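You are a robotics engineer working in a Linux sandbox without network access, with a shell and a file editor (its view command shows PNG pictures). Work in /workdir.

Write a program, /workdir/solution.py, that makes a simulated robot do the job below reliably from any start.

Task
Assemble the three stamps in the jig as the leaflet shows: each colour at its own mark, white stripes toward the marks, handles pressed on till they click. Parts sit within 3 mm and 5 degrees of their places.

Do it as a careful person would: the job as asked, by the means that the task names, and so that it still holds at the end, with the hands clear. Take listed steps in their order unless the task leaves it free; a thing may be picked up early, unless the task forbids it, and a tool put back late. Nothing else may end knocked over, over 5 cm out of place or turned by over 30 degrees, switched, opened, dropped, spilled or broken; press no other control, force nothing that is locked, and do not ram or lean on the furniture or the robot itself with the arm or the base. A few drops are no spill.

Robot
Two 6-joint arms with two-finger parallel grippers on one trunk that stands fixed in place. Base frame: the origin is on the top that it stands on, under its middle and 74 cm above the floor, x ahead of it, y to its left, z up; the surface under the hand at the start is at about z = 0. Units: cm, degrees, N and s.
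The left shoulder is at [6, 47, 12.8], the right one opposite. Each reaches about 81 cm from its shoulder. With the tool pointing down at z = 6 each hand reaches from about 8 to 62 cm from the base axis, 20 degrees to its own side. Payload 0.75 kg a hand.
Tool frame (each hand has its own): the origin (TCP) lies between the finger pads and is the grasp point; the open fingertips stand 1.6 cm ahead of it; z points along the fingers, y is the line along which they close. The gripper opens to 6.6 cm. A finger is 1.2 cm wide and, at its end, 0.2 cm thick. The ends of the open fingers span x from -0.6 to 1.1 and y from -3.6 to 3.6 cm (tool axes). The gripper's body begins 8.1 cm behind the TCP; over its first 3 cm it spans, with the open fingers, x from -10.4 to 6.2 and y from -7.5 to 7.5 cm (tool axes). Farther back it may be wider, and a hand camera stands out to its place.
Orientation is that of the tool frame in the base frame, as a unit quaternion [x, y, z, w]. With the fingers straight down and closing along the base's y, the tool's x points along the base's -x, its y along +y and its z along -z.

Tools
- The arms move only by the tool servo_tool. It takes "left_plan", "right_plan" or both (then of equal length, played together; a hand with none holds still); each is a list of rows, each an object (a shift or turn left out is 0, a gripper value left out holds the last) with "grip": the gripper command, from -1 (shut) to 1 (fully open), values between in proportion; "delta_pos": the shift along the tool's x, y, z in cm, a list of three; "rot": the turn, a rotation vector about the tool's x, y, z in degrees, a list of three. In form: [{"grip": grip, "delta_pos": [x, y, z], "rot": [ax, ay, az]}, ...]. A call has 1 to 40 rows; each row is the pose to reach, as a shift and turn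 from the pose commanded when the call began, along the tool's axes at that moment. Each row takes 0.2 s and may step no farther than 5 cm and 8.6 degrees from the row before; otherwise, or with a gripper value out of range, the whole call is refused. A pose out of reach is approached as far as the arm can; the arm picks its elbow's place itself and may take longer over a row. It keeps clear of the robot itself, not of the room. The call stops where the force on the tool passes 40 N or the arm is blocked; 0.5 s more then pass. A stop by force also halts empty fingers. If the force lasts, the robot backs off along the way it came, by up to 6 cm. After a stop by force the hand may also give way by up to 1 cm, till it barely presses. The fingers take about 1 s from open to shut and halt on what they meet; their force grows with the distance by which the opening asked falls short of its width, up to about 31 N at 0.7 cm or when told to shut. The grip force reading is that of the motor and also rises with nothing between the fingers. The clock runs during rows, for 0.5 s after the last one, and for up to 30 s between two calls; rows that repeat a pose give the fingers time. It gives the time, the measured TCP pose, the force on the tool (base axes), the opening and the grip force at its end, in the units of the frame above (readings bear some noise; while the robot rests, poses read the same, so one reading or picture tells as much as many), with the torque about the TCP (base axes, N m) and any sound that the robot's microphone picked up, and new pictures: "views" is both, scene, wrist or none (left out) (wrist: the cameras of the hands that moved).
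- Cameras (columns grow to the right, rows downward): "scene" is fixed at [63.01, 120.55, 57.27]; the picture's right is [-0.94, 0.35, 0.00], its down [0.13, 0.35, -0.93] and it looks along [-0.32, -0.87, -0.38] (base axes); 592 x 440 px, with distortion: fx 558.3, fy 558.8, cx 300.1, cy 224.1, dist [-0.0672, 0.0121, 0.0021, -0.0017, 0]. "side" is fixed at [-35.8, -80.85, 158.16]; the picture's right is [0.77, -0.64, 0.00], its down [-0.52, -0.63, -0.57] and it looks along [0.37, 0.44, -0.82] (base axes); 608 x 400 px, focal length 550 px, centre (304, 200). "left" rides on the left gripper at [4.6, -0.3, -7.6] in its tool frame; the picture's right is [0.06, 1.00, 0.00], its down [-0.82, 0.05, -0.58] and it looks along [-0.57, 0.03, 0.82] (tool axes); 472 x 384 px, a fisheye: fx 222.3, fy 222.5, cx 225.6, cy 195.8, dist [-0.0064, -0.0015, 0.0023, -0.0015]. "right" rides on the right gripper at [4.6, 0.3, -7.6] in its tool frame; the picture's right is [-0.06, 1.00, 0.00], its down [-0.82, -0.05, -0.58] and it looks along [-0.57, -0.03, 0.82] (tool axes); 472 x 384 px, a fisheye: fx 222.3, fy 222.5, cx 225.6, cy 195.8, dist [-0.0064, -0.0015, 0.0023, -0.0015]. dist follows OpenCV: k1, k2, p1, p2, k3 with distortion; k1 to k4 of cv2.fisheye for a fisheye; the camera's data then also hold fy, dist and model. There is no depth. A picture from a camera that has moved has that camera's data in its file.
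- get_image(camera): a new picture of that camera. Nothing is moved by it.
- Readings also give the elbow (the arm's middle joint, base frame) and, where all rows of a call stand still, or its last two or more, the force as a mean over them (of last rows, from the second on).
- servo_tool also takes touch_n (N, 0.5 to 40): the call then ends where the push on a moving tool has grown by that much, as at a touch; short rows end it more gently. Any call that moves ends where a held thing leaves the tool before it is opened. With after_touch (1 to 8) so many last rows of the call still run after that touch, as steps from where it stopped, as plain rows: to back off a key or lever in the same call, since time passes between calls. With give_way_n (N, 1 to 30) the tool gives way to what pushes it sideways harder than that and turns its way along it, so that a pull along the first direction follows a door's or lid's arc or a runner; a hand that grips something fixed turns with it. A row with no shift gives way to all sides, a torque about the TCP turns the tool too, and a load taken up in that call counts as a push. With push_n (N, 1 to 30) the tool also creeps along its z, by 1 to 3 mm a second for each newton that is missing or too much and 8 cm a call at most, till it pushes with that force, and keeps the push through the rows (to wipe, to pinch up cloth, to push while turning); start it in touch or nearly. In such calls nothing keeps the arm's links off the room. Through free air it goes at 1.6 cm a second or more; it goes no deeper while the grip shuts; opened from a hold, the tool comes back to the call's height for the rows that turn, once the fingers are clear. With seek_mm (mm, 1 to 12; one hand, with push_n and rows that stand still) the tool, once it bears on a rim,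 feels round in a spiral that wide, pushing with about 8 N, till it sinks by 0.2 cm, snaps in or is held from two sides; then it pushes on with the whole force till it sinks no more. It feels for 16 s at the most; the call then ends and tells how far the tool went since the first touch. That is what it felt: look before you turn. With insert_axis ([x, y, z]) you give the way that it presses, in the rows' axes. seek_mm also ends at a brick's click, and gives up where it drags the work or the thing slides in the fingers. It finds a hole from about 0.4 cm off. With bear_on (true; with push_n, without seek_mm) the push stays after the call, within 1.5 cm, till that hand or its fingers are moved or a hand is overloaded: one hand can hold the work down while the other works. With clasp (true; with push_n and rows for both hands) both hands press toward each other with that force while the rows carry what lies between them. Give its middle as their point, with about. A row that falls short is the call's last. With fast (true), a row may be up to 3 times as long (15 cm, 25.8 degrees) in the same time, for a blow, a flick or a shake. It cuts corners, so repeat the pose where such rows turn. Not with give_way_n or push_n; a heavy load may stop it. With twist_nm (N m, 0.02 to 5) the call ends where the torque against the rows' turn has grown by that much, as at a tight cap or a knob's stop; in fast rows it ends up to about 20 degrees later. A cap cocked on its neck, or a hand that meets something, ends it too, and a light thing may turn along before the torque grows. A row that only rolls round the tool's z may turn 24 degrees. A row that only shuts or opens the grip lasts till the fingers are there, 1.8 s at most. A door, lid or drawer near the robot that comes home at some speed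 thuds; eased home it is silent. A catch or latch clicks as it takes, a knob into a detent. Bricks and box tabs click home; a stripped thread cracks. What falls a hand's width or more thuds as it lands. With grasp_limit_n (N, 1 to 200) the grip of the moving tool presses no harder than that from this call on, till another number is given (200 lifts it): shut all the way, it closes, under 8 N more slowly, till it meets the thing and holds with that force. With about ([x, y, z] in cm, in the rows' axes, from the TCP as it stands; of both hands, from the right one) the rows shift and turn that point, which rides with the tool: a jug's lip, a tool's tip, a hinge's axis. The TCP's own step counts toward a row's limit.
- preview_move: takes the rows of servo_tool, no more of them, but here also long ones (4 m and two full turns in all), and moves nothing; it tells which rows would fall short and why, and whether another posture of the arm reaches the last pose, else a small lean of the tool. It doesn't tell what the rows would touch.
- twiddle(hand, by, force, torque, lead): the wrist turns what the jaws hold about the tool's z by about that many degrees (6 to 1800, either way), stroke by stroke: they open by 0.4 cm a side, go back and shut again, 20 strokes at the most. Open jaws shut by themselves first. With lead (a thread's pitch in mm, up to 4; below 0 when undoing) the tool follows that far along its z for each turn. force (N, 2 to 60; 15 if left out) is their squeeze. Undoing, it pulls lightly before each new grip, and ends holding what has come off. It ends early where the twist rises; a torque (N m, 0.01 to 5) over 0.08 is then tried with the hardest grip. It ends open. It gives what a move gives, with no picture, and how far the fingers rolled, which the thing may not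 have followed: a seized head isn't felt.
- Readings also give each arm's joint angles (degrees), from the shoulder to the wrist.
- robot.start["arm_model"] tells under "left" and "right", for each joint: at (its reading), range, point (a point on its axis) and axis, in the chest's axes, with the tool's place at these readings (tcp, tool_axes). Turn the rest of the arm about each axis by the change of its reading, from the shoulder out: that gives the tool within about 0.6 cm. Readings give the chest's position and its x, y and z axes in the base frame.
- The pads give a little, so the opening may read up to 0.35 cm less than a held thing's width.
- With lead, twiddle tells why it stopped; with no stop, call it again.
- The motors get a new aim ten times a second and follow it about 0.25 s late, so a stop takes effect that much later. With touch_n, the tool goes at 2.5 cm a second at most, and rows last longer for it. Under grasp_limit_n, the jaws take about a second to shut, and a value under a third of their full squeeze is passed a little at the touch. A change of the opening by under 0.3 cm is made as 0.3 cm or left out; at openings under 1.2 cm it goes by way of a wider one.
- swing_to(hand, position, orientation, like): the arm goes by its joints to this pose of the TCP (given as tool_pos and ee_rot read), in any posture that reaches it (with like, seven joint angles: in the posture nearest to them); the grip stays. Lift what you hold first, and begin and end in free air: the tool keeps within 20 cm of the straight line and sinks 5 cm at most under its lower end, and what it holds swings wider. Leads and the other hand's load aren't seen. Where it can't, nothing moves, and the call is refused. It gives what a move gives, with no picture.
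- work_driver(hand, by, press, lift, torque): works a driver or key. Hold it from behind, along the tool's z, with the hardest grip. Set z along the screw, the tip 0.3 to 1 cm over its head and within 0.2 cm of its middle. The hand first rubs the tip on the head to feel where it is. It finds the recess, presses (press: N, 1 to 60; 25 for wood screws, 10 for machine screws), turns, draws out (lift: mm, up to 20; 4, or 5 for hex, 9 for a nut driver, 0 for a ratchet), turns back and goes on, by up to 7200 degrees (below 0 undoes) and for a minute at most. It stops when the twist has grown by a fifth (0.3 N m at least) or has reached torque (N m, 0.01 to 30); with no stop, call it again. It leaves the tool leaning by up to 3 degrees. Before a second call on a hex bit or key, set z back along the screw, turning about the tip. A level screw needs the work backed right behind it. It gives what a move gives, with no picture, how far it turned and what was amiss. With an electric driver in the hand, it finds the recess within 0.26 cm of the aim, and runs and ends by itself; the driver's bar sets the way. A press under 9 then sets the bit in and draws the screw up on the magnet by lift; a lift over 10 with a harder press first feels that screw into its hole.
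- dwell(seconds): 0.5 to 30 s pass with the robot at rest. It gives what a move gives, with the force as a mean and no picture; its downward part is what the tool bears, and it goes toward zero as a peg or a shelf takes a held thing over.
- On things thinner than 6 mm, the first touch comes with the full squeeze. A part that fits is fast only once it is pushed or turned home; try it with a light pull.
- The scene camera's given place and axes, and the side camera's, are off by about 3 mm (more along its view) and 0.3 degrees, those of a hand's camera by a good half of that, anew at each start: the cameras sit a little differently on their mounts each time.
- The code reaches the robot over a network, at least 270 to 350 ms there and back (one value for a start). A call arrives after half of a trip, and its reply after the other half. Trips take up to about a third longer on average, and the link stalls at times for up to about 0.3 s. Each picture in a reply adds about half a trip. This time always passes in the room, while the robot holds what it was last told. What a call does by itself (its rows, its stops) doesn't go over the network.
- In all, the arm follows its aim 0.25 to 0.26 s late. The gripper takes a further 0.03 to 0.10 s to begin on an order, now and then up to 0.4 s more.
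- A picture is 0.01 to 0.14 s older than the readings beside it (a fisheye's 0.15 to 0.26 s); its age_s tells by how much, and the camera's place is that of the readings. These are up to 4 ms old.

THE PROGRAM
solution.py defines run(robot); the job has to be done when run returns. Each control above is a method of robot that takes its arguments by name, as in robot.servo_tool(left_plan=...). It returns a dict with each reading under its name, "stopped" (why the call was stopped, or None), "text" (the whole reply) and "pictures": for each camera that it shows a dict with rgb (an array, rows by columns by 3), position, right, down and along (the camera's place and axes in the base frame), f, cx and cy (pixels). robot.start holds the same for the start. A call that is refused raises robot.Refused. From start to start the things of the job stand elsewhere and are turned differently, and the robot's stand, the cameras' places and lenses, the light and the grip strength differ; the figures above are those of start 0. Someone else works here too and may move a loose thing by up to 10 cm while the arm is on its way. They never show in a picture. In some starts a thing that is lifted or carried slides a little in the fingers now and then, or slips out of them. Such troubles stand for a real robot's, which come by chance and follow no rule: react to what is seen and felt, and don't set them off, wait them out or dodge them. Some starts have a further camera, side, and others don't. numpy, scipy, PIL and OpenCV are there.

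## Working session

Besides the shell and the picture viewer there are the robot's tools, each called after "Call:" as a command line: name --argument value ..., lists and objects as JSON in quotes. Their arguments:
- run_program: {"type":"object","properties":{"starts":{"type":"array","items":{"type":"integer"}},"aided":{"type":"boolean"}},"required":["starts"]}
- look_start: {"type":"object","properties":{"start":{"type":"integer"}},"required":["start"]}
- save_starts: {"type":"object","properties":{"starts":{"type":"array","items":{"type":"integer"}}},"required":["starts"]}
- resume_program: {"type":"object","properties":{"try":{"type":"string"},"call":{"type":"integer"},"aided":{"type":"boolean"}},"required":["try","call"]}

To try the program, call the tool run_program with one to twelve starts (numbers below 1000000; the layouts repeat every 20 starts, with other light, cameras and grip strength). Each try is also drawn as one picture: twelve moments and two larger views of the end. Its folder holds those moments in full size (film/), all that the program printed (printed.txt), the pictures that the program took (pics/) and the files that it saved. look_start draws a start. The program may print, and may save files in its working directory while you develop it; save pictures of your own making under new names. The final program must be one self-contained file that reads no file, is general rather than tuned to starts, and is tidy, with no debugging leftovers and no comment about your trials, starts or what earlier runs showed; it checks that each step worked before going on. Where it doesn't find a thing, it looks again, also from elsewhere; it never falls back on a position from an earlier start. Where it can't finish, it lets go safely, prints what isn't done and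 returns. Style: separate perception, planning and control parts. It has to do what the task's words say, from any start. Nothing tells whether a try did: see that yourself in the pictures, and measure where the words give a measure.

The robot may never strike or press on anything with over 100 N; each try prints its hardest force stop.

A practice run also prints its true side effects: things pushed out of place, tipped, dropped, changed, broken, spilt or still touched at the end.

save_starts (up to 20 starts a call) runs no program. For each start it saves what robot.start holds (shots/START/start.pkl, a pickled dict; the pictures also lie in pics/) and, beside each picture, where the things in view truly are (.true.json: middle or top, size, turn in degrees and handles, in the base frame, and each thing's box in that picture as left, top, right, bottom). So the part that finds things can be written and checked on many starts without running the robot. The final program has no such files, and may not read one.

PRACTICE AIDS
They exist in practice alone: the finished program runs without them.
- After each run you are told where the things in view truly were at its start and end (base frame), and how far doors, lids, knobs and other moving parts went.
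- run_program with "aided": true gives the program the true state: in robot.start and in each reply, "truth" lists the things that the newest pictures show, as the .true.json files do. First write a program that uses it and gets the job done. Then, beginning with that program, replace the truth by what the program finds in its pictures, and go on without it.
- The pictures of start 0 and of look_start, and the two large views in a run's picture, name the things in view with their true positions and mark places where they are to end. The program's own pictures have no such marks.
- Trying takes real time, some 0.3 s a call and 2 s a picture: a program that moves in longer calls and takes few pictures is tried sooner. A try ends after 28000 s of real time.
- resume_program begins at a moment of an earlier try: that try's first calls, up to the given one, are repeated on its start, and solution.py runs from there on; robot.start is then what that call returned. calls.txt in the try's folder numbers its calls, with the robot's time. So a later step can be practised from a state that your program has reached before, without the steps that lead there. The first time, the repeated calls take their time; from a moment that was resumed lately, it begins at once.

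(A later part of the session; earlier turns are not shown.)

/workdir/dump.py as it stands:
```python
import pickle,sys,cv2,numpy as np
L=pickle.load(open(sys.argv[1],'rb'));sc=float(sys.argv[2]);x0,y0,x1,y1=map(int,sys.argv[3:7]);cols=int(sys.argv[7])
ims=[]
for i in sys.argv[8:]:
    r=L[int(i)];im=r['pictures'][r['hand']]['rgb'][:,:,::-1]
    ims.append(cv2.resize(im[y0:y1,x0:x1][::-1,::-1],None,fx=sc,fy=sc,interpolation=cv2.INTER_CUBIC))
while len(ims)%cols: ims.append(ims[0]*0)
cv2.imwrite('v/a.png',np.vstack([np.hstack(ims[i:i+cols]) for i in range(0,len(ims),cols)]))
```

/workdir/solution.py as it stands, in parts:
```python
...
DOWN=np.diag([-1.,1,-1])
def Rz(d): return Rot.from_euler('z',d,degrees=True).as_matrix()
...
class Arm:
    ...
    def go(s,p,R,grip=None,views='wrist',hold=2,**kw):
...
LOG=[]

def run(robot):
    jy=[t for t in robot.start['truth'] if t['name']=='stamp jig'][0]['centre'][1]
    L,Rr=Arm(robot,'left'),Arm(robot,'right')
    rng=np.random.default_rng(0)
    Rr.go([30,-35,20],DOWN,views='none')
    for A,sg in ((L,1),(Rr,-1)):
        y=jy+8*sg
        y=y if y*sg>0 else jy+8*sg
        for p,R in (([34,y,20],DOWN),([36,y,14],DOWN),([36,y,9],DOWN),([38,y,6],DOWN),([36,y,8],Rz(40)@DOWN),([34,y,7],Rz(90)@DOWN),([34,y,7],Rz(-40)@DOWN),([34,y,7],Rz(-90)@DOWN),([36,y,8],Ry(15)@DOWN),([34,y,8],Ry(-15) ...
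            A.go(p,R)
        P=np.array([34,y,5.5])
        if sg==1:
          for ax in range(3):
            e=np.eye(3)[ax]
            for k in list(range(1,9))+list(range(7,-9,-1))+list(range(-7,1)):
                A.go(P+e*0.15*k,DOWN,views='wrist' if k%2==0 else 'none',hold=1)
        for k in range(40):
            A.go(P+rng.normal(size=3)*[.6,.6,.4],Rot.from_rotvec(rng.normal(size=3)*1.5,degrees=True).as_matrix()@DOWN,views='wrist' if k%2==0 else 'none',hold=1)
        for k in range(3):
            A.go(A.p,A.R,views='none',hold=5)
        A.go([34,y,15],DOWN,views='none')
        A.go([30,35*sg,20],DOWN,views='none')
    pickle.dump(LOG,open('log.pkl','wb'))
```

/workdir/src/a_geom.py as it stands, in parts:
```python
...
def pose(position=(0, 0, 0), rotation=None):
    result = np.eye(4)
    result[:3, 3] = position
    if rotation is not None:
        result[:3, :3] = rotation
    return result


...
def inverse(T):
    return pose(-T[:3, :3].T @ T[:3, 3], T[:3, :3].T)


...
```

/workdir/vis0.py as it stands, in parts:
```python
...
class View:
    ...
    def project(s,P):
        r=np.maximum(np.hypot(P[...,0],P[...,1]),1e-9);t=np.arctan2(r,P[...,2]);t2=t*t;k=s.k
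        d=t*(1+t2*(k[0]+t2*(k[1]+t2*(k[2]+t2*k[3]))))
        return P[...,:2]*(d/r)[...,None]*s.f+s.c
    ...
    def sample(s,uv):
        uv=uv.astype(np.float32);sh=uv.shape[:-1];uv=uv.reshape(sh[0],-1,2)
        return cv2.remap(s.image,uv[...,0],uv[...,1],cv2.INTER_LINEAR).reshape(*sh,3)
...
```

View /workdir/v/a.png

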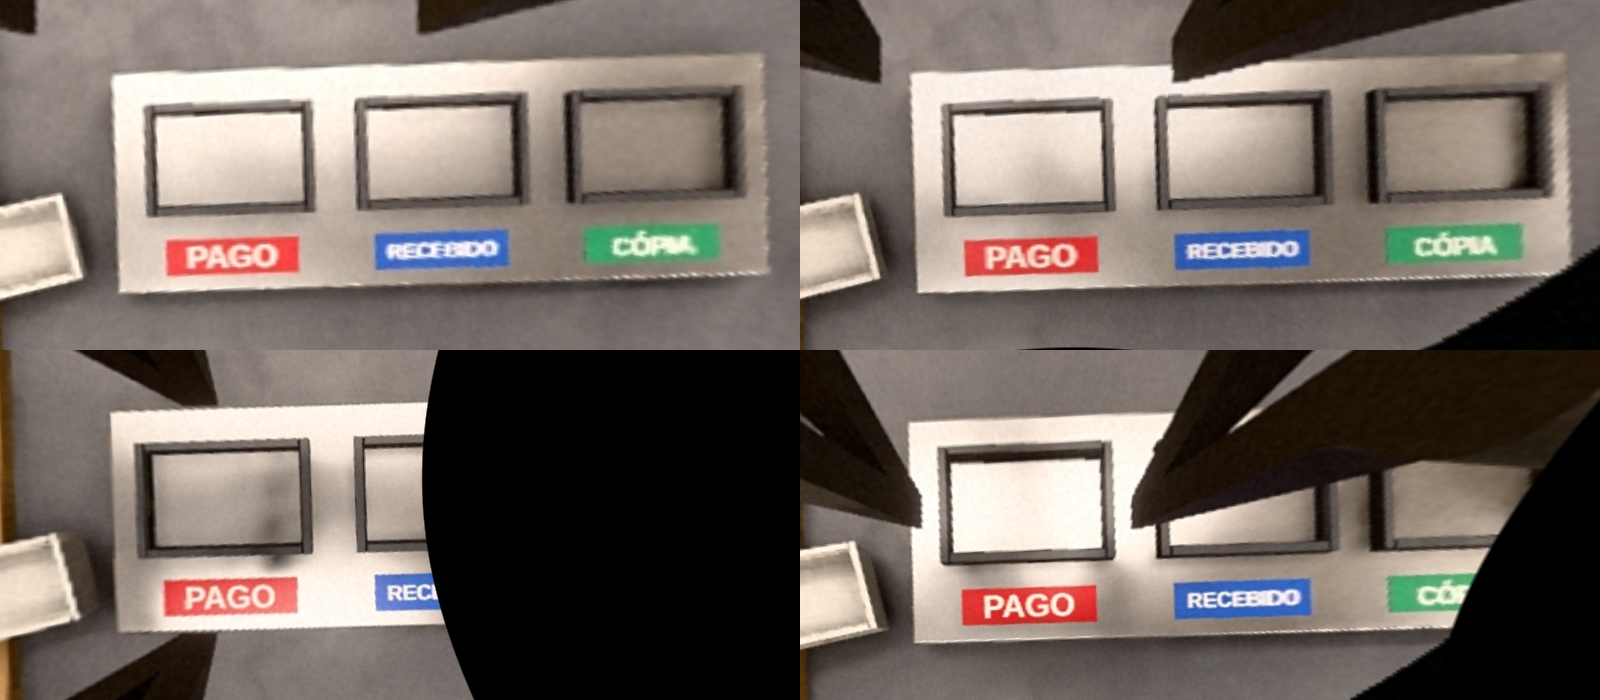

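```bash
cd /workdir; python3 - <<'E'
s=open('solution.py').read()
s=s[:s.index('def run(robot)')]
s+='''
def run(robot):
    TR=robot.start['truth']
    jy=[t for t in TR if t['name']=='stamp jig'][0]['centre'][1]
    L,Rr=Arm(robot,'left'),Arm(robot,'right')
    Rr.go([30,-35,20],DOWN,views='none')
    L.go([30,35,20],DOWN,views='none')
    for A,sg in ((L,1),(Rr,-1)):
        for x in (46,32,18):
            A.go([x,jy+30*sg,20],DOWN)
    for A,sg in ((L,1),(Rr,-1)):
        A.go([34,jy+30*sg,14],DOWN,views='none')
        for g in (0.7,0.4,0.05,-0.5,-1,1):
            A.go(A.p,DOWN,grip=g,hold=4)
        seen={}
        for t in TR:
            n=t['name']
            if not any(k in n for k in (('cover','holder') if sg>0 else ('housing','handle'))) or 'board' in n: continue
            c=np.array(t['centre'])
            if c[0]>46: continue
            key=n.split()[-1]
            seen[key]=seen.get(key,0)+1
            if seen[key]>2: continue
            q1=np.degrees(np.arctan2(c[1]-47*sg,c[0]-6))
            yaws=sorted([(t['yaw']+90*k-q1+180)%360-180+q1 for k in range(4)])
            for yw in yaws:
                if abs(yw-q1)>160: continue
                while abs(getattr(A,'yw',0)-yw)>120:
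                    A.yw=getattr(A,'yw',0)+np.sign(yw-getattr(A,'yw',0))*110
                    A.go([A.p[0],A.p[1],9],Rz(A.yw)@DOWN,views='none')
                A.yw=yw
                A.go([c[0],c[1],9],Rz(yw)@DOWN,views='none')
                A.go([c[0]+1.5*np.cos(np.radians(yw)),c[1]+1.5*np.sin(np.radians(yw)),t['foot_top_z'][1]+3.5],Rz(yw)@DOWN)
                LOG[-1]['thing']=t
                A.go([c[0],c[1],9],Rz(yw)@DOWN,views='none')
    pickle.dump([r for r in LOG if r.get('pictures')],open('log.pkl','wb'))
'''
open('solution.py','w').write(s)
E
```

```text
(no output)
```

Call:
run_program --starts '[3,4,0]' --aided true

```text
start 3: the program ran to its end; ended at 291 s after 120 calls; force stops 0; side effects: none; picture: runs/005_start3/film.png
truly, at the start (base frame, cm): dust cover middle [7.7, 18.5, 0.8], turned -40.0 degrees; red die holder middle [38.0, 21.1, 2.7], turned -158.0 degrees; stamp housing middle [26.8, -27.6, 1.5], turned 7.0 degrees; dust cover middle [35.5, 11.9, 1.4], turned -133.0 degrees; blue die holder middle [28.8, 19.3, 2.7], turned -80.0 degrees; stamp housing middle [35.8, -31.4, 1.5], turned 45.0 degrees; dust cover middle [45.9, 19.9, 1.4], turned -109.0 degrees; green die holder middle [16.0, 31.8, 2.1], turned -70.0 degrees; stamp housing middle [34.2, -40.1, 1.5], turned -129.0 degrees; red stamp handle middle [50.8, -50.7, 1.4], turned 177.0 degrees; blue stamp handle middle [21.1, -46.9, 1.7], turned 172.0 degrees; green stamp handle middle [33.4, -48.5, 1.7], turned 21.0 degrees; stamp jig middle [34.0, -8.0, 1.0], turned -90.0 degrees; cover board middle [35.0, 22.5, 0.3], turned -90.0 degrees; handle board middle [33.6, -39.1, 0.3], turned -93.0 degrees; stamp leaflet middle [61.0, -8.0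, 13.3], turned -90.0 degrees
truly, at the end (base frame, cm): dust cover middle [7.7, 18.5, 0.8], turned -40.0 degrees; red die holder middle [38.0, 21.1, 2.7], turned -158.0 degrees; stamp housing middle [26.8, -27.6, 1.5], turned 7.0 degrees; dust cover middle [35.5, 11.9, 1.4], turned -133.0 degrees; blue die holder middle [28.8, 19.3, 2.7], turned -80.0 degrees; stamp housing middle [35.8, -31.4, 1.5], turned 45.0 degrees; dust cover middle [45.9, 19.9, 1.4], turned -109.0 degrees; green die holder middle [16.0, 31.8, 2.1], turned -70.0 degrees; stamp housing middle [34.2, -40.1, 1.5], turned -129.0 degrees; red stamp handle middle [50.8, -50.7, 1.4], turned 177.0 degrees; blue stamp handle middle [25.3, -43.0, 1.7], turned 174.0 degrees; green stamp handle middle [33.4, -48.5, 1.7], turned 21.0 degrees; cover board middle [35.0, 22.5, 0.3], turned -90.0 degrees; handle board middle [33.6, -39.1, 0.3], turned -93.0 degrees; stamp jig middle [34.0, -8.0, 1.0], turned -90.0 degrees; printed yellow t-shirt middle [32.1, 46.3, 3.2], its own corners (two of the hem, then the upper outer ends) [[32.5, 38.4, 0.1], [31.7, 45.6, 0.1], [41.9, 51.2, 0.1], [24.4, 40.8, 0.1]], the middle of its top edge [34.3, 54.7, 0.5], 20% lying open

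start 4: the program ran to its end; ended at 307 s after 123 calls; force stops 0; side effects: none; picture: runs/005_start4/film.png
truly, at the start (base frame, cm): dust cover middle [20.0, 24.7, 1.4], turned -14.0 degrees; red die holder middle [39.6, 27.8, 2.7], turned -177.0 degrees; stamp housing middle [22.2, -28.1, 1.5], turned 165.0 degrees; dust cover middle [28.4, 14.2, 1.4], turned 157.0 degrees; blue die holder middle [49.1, 30.4, 2.7], turned -119.0 degrees; stamp housing middle [34.6, -22.3, 1.5], turned -144.0 degrees; dust cover middle [29.3, 23.2, 1.4], turned 130.0 degrees; green die holder middle [23.9, 34.0, 2.7], turned 25.0 degrees; stamp housing middle [41.6, -31.0, 1.5], turned 149.0 degrees; red stamp handle middle [50.6, -40.3, 1.6], turned -104.0 degrees; blue stamp handle middle [28.6, -37.4, 1.7], turned -25.0 degrees; green stamp handle middle [43.6, -43.3, 1.7], turned 82.0 degrees; cover board middle [34.8, 24.7, 0.3], turned -90.0 degrees; stamp jig middle [34.0, -3.0, 1.0], turned -90.0 degrees; printed yellow t-shirt middle [32.1, 51.3, 3.2], its own corners (two of the hem, then the upper outer ends) [[32.5, 43.4, 0.1], [31.7, 50.6, 0.1], [41.9, 56.2, 0.1], [24.4, 45.8, 0.1]], the middle of its top edge [34.3, 59.7, 0.5], 20% lying open; handle board middle [35.0, -33.5, 0.3], turned -90.0 degrees
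truly, at the end (base frame, cm): dust cover middle [20.0, 24.7, 1.4], turned -14.0 degrees; red die holder middle [39.6, 27.8, 2.7], turned -177.0 degrees; stamp housing middle [22.2, -28.1, 1.5], turned 165.0 degrees; dust cover middle [34.5, 16.4, 1.4], turned 159.0 degrees; blue die holder middle [49.1, 30.4, 2.7], turned -119.0 degrees; stamp housing middle [34.6, -22.3, 1.5], turned -144.0 degrees; dust cover middle [29.3, 23.2, 1.4], turned 130.0 degrees; green die holder middle [23.9, 34.0, 2.7], turned 25.0 degrees; stamp housing middle [41.6, -31.0, 1.5], turned 149.0 degrees; red stamp handle middle [50.6, -40.3, 1.6], turned -104.0 degrees; blue stamp handle middle [28.6, -37.4, 1.7], turned -25.0 degrees; green stamp handle middle [43.6, -43.3, 1.7], turned 82.0 degrees; handle board middle [35.0, -33.5, 0.3], turned -90.0 degrees; cover board middle [34.8, 24.7, 0.3], turned -90.0 degrees; printed yellow t-shirt middle [32.1, 51.3, 3.2], its own corners (two of the hem, then the upper outer ends) [[32.5, 43.4, 0.1], [31.7, 50.6, 0.1], [41.9, 56.2, 0.1], [24.4, 45.8, 0.1]], the middle of its top edge [34.3, 59.7, 0.5], 20% lying open; stamp jig middle [34.0, -3.0, 1.0], turned -90.0 degrees

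start 0: the program ran to its end; ended at 286 s after 120 calls; force stops 0; side effects: none; picture: runs/005_start0/film.png
truly, at the start (base frame, cm): dust cover middle [25.3, 32.7, 1.4], turned -131.0 degrees; red die holder middle [49.5, 40.3, 2.7], turned -143.0 degrees; stamp housing middle [15.6, -21.9, 0.9], turned -144.0 degrees; dust cover middle [39.6, 19.8, 1.3], turned 172.0 degrees; blue die holder middle [38.3, 39.0, 2.7], turned -24.0 degrees; stamp housing middle [43.9, -41.3, 1.5], turned -146.0 degrees; dust cover middle [27.4, 19.9, 1.3], turned 77.0 degrees; green die holder middle [9.2, 26.2, 2.1], turned 50.0 degrees; stamp housing middle [44.2, -15.8, 1.5], turned 73.0 degrees; red stamp handle middle [42.3, -26.8, 1.7], turned 122.0 degrees; blue stamp handle middle [18.2, -29.1, 1.5], turned -158.0 degrees; green stamp handle middle [34.0, -25.7, 1.7], turned -94.0 degrees; stamp jig middle [34.0, 2.0, 1.0], turned -90.0 degrees; stamp leaflet middle [61.0, 2.0, 13.3], turned -90.0 degrees; handle board middle [35.0, -28.5, 0.3], turned -90.0 degrees; cover board middle [35.0, 32.5, 0.3], turned -90.0 degrees
truly, at the end (base frame, cm): dust cover middle [25.3, 32.7, 1.4], turned -131.0 degrees; red die holder middle [49.5, 40.3, 2.7], turned -143.0 degrees; stamp housing middle [15.6, -21.9, 0.9], turned -144.0 degrees; dust cover middle [39.6, 19.8, 1.3], turned 172.0 degrees; blue die holder middle [38.3, 39.0, 2.7], turned -24.0 degrees; stamp housing middle [43.9, -41.3, 1.5], turned -146.0 degrees; dust cover middle [27.4, 19.9, 1.3], turned 77.0 degrees; green die holder middle [9.2, 26.2, 2.1], turned 50.0 degrees; stamp housing middle [44.2, -15.8, 1.5], turned 73.0 degrees; red stamp handle middle [42.3,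 -26.8, 1.7], turned 122.0 degrees; blue stamp handle middle [18.2, -29.1, 1.5], turned -158.0 degrees; green stamp handle middle [34.0, -25.7, 1.7], turned -94.0 degrees; handle board middle [35.0, -28.5, 0.3], turned -90.0 degrees; cover board middle [35.0, 32.5, 0.3], turned -90.0 degrees; stamp jig middle [34.0, 2.0, 1.0], turned -90.0 degrees; printed yellow t-shirt middle [32.1, 56.3, 3.2], its own corners (two of the hem, then the upper outer ends) [[32.5, 48.4, 0.1], [31.7, 55.6, 0.1], [41.9, 61.2, 0.1], [24.4, 50.8, 0.1]], the middle of its top edge [34.3, 64.7, 0.5], 20% lying open
```

```bash
cd /workdir; python3 - <<'E'
import pickle,cv2,numpy as np
L=pickle.load(open('runs/005_start4/log.pkl','rb'))
print(len(L),[(i,r['hand'][0],r[r['hand']+'_finger_gap'],r.get('thing',{}).get('name','')[-6:]) for i,r in enumerate(L)])
ims=[np.clip(255*(L[i]['pictures'][L[i]['hand']]['rgb'][:,:,::-1]/255.)**0.6,0,255).astype(np.uint8) for i in (6,7,8,9,10,11)]
im=np.vstack([np.hstack(ims[:3]),np.hstack(ims[3:])]);cv2.imwrite('v/b.png',cv2.resize(im,None,fx=1.3,fy=1.3,interpolation=cv2.INTER_CUBIC))
E
```

```text
48 [(0, 'l', 6.6, ''), (1, 'l', 6.6, ''), (2, 'l', 6.6, ''), (3, 'r', 6.6, ''), (4, 'r', 6.6, ''), (5, 'r', 6.6, ''), (6, 'l', 5.61, ''), (7, 'l', 4.6, ''), (8, 'l', 3.5, ''), (9, 'l', 1.69, ''), (10, 'l', 0.0, ''), (11, 'l', 6.6, ''), (12, 'l', 6.6, ' cover'), (13, 'l', 6.6, ' cover'), (14, 'l', 6.6, ' cover'), (15, 'l', 6.6, ' cover'), (16, 'l', 6.6, 'holder'), (17, 'l', 6.6, 'holder'), (18, 'l', 6.6, 'holder'), (19, 'l', 6.6, 'holder'), (20, 'l', 6.6, ' cover'), (21, 'l', 6.6, ' cover'), (22, 'l', 6.6, ' cover'), (23, 'l', 6.6, ' cover'), (24, 'l', 6.6, 'holder'), (25, 'l', 6.6, 'holder'), (26, 'l', 6.6, 'holder'), (27, 'l', 6.6, 'holder'), (28, 'r', 5.61, ''),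 (29, 'r', 4.6, ''), (30, 'r', 3.5, ''), (31, 'r', 1.69, ''), (32, 'r', 0.0, ''), (33, 'r', 6.6, ''), (34, 'r', 6.6, 'ousing'), (35, 'r', 6.6, 'ousing'), (36, 'r', 6.6, 'ousing'), (37, 'r', 6.6, 'ousing'), (38, 'r', 6.6, 'ousing'), (39, 'r', 6.6, 'ousing'), (40, 'r', 6.6, 'ousing'), (41, 'r', 6.6, 'handle'), (42, 'r', 6.6, 'handle'), (43, 'r', 6.6, 'handle'), (44, 'r', 6.6, 'handle'), (45, 'r', 6.6, 'handle'), (46, 'r', 6.6, 'handle'), (47, 'r', 6.6, 'handle')]
```

View /workdir/v/b.png

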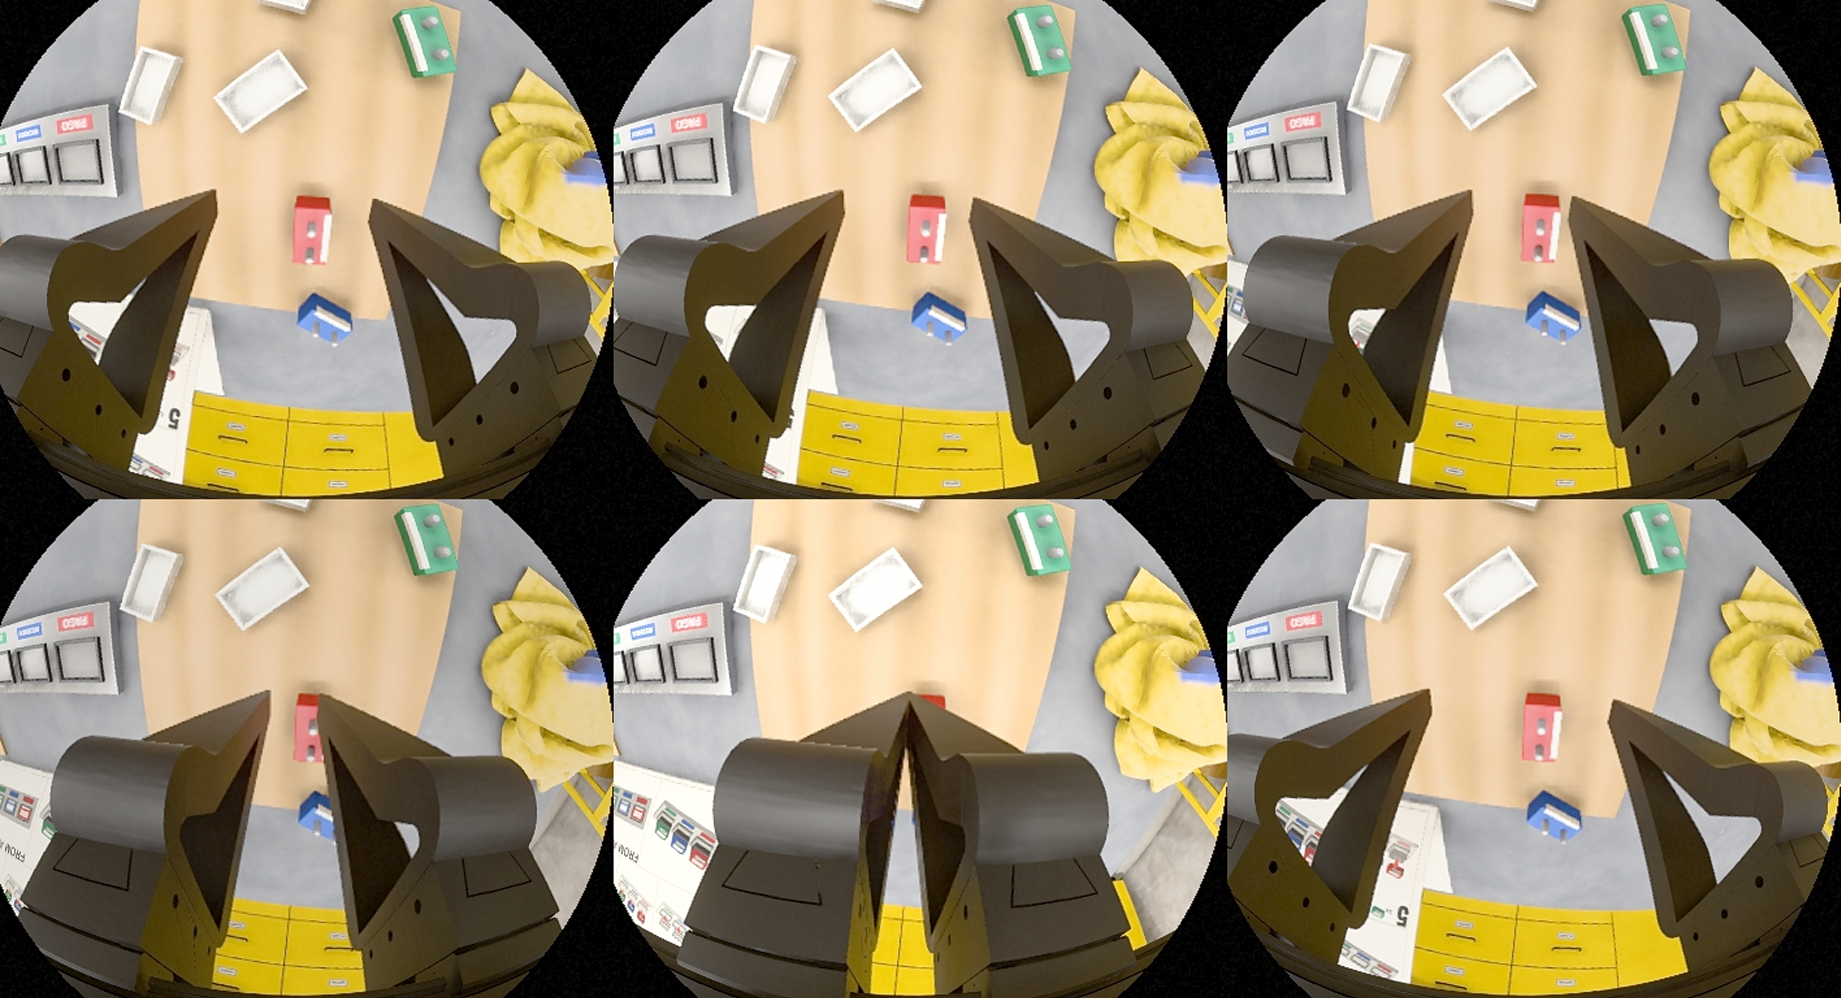

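```bash
cd /workdir; cat > fing.py <<'E'
exec(open('/workdir/vis0.py').read())
def tool(r,h): return pose(r[h+'_tool_pos'],Rotation.from_quat(r[h+'_ee_rot']).as_matrix())
L=pickle.load(open('runs/005_start4/log.pkl','rb'))
for h,idx in (('left',(6,7,8,9,11)),('right',(28,29,30,31,33))):
    M=inverse(tool(L[idx[0]],h))@View(L[idx[0]]['pictures'][h]).pose
    print(h,M[:3,3])
    for phi in (19,20,20.5,21,21.5,22,23,24,26,28,30,32,35,40,45,50,60):
        rows=[]
        for i in idx:
            v=View(L[i]['pictures'][h]);g=L[i][h+'_finger_gap']
            u=np.arange(-1.6,1.6,0.002)
            d=np.c_[-np.sin(np.radians(phi))+0*u,u,np.cos(np.radians(phi))+0*u]
            p=v.sample(v.project(d@M[:3,:3])[None])[0].max(1)<75
            c=np.argmin(abs(u+M[1,3]/10))
            r=[]
            for sg in (1,-1):
                q=p[c::sg];uu=u[c::sg]
                a=np.argmax(q) if q.any() else None
                if a is None: r+=[np.nan]*2;continue
                b=a+np.argmax(~q[a:])
                r+=[uu[a],uu[b]]
            rows.append([g]+r)
        rows=np.array(rows);o=''
        for k,sg in ((1,1),(3,-1),(2,1),(4,-1)):
            if np.isnan(rows[:,k]).any(): o+='   ---   |';continue
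            a,b=np.polyfit(rows[:,0]/2,rows[:,k]*sg,1);rho=1/a
            o+=' x%.2f y%.2f z%.2f |'%(M[0,3]-rho*np.sin(np.radians(phi)),b*rho+sg*M[1,3],M[2,3]+rho*np.cos(np.radians(phi)))
        print(phi,o)
E
python3 fing.py; python3 dump.py runs/005_start4/log.pkl 2.8 150 30 320 190 4 12 13 16 17 18 19 24 25 34 35 41 42 43 44 45 46
```

```text
left [ 4.61 -0.38 -7.63]
19    ---   | x-151.68 y303.13 z446.29 |   ---   | x72.47 y-138.71 z-204.70 |
20    ---   | x-35.98 y77.08 z103.89 |   ---   | x-232.42 y468.34 z643.60 |
20.5    ---   | x-68.55 y134.98 z188.05 |   ---   | x97.47 y-178.51 z-255.99 |
21    ---   | x-45.08 y88.04 z121.82 |   ---   | x293.91 y-533.63 z-761.26 |
21.5    ---   | x-281.06 y495.18 z717.60 |   ---   | x45.14 y-73.29 z-110.51 |
22    ---   | x-7.75 y25.35 z22.97 |   ---   | x-11.13 y33.08 z31.34 |
23  x0.62 y-0.03 z1.77 | x0.58 y0.19 z1.88 | x0.55 y0.23 z1.93 | x0.87 y0.15 z1.19 |
24  x0.42 y-0.03 z1.78 | x0.39 y0.18 z1.86 | x0.50 y0.64 z1.60 | x1.06 y0.18 z0.34 |
26  x0.01 y-0.03 z1.80 | x-0.01 y0.19 z1.85 | x1.21 y0.97 z-0.65 | x1.63 y0.30 z-1.52 |
28  x-0.23 y-0.07 z1.48 | x-0.36 y0.18 z1.73 | x1.41 y1.40 z-1.60 | x2.61 y0.10 z-3.87 |
30  x-0.38 y-0.04 z1.01 | x-0.52 y0.22 z1.27 | x1.54 y1.79 z-2.31 | x2.82 y0.14 z-4.53 |
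32  x-0.62 y0.06 z0.74 | x-0.71 y0.27 z0.89 | x1.53 y2.22 z-2.70 | x1.64 y2.22 z-2.87 |
35  x-0.85 y0.13 z0.17 | x-0.85 y0.30 z0.17 | x6.29 y-5.28 z-10.03 | x10.43 y-12.26 z-15.93 |
40  x-1.13 y0.18 z-0.79 | x-1.19 y0.39 z-0.71 | x6.57 y-5.11 z-9.97 | x7.02 y-5.22 z-10.49 |
45  x-350.36 y32.76 z347.35 | x-1.59 y0.48 z-1.42 | x2517.30 y-271.23 z-2520.32 | x8.31 y-6.01 z-11.33 |
50  x-1.67 y0.31 z-2.36 | x-1.65 y0.48 z-2.37 | x-1.12 y2.01 z-2.82 | x11.20 y-7.52 z-13.15 |
60  x-2.28 y0.50 z-3.65 | x-2.23 y0.64 z-3.68 | x12.34 y-9.92 z-12.09 | x9.93 y-7.08 z-10.70 |
right [ 4.6   0.36 -7.52]
19  x15.00 y-24.41 z-37.70 |   ---   | x13.59 y-21.85 z-33.61 |   ---   |
20  x-132.83 y221.10 z370.08 |   ---   | x-71.40 y124.65 z201.30 |   ---   |
20.5  x-77.55 y127.85 z212.22 |   ---   | x134.26 y-214.50 z-354.31 |   ---   |
21  x60.23 y-110.13 z-152.44 |   ---   | x48.44 y-89.23 z-121.72 |   ---   |
21.5  x-4.78 y18.67 z16.31 |   ---   | x-5.73 y21.14 z18.70 |   ---   |
22  x-5.41 y19.52 z17.26 |   ---   | x-6.50 y22.18 z19.96 |   ---   |
23  x7.67 y-5.90 z-14.74 |   ---   | x8.02 y-6.55 z-15.56 |   ---   |
24  x7.30 y-4.13 z-13.58 | x0.43 y0.03 z1.85 | x7.95 y-5.05 z-15.04 | x1.31 y-0.07 z-0.12 |
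26  x32.73 y-7.18 z-65.19 | x0.16 y-0.07 z1.59 | x28.78 y-7.05 z-57.09 | x-1.41 y2.97 z4.81 |
28  x-98.84 y10.32 z187.02 | x-0.15 y-0.04 z1.42 | x785.17 y-110.91 z-1475.54 | x1.62 y1.26 z-1.90 |
30  x-0.64 y-0.91 z1.56 | x-0.31 y-0.01 z0.99 | x2.67 y-1.03 z-4.17 | x1.79 y1.76 z-2.65 |
32  x-12.48 y-0.67 z19.83 | x-0.50 y0.04 z0.65 | x-9.60 y-0.28 z15.21 | x1.83 y2.13 z-3.07 |
35  x-81094006127045696.00 y-5089791064545735.00 z115814243209073136.00 | x81094006127045696.00 y-5089791064545735.00 z-115814243209073136.00 | x490.34 y20.86 z-701.23 | x989.89 y-71.27 z-1414.66 |
40  x-0.92 y0.46 z-0.94 | x-0.98 y0.17 z-0.86 | x6.53 y-4.24 z-9.81 | x6.50 y-5.77 z-9.78 |
45  x-1.26 y0.55 z-1.65 | x-1.25 y0.23 z-1.66 | x6.83 y-4.65 z-9.75 | x14.58 y-12.94 z-17.50 |
50  x-1.41 y0.56 z-2.47 | x-1.61 y0.35 z-2.30 | x-0.90 y2.22 z-2.90 | x-0.93 y1.94 z-2.88 |
60  x-2.01 y0.73 z-3.70 | x-1.97 y0.40 z-3.73 | x12.92 y-9.27 z-12.32 | x11.26 y-9.07 z-11.36 |
```

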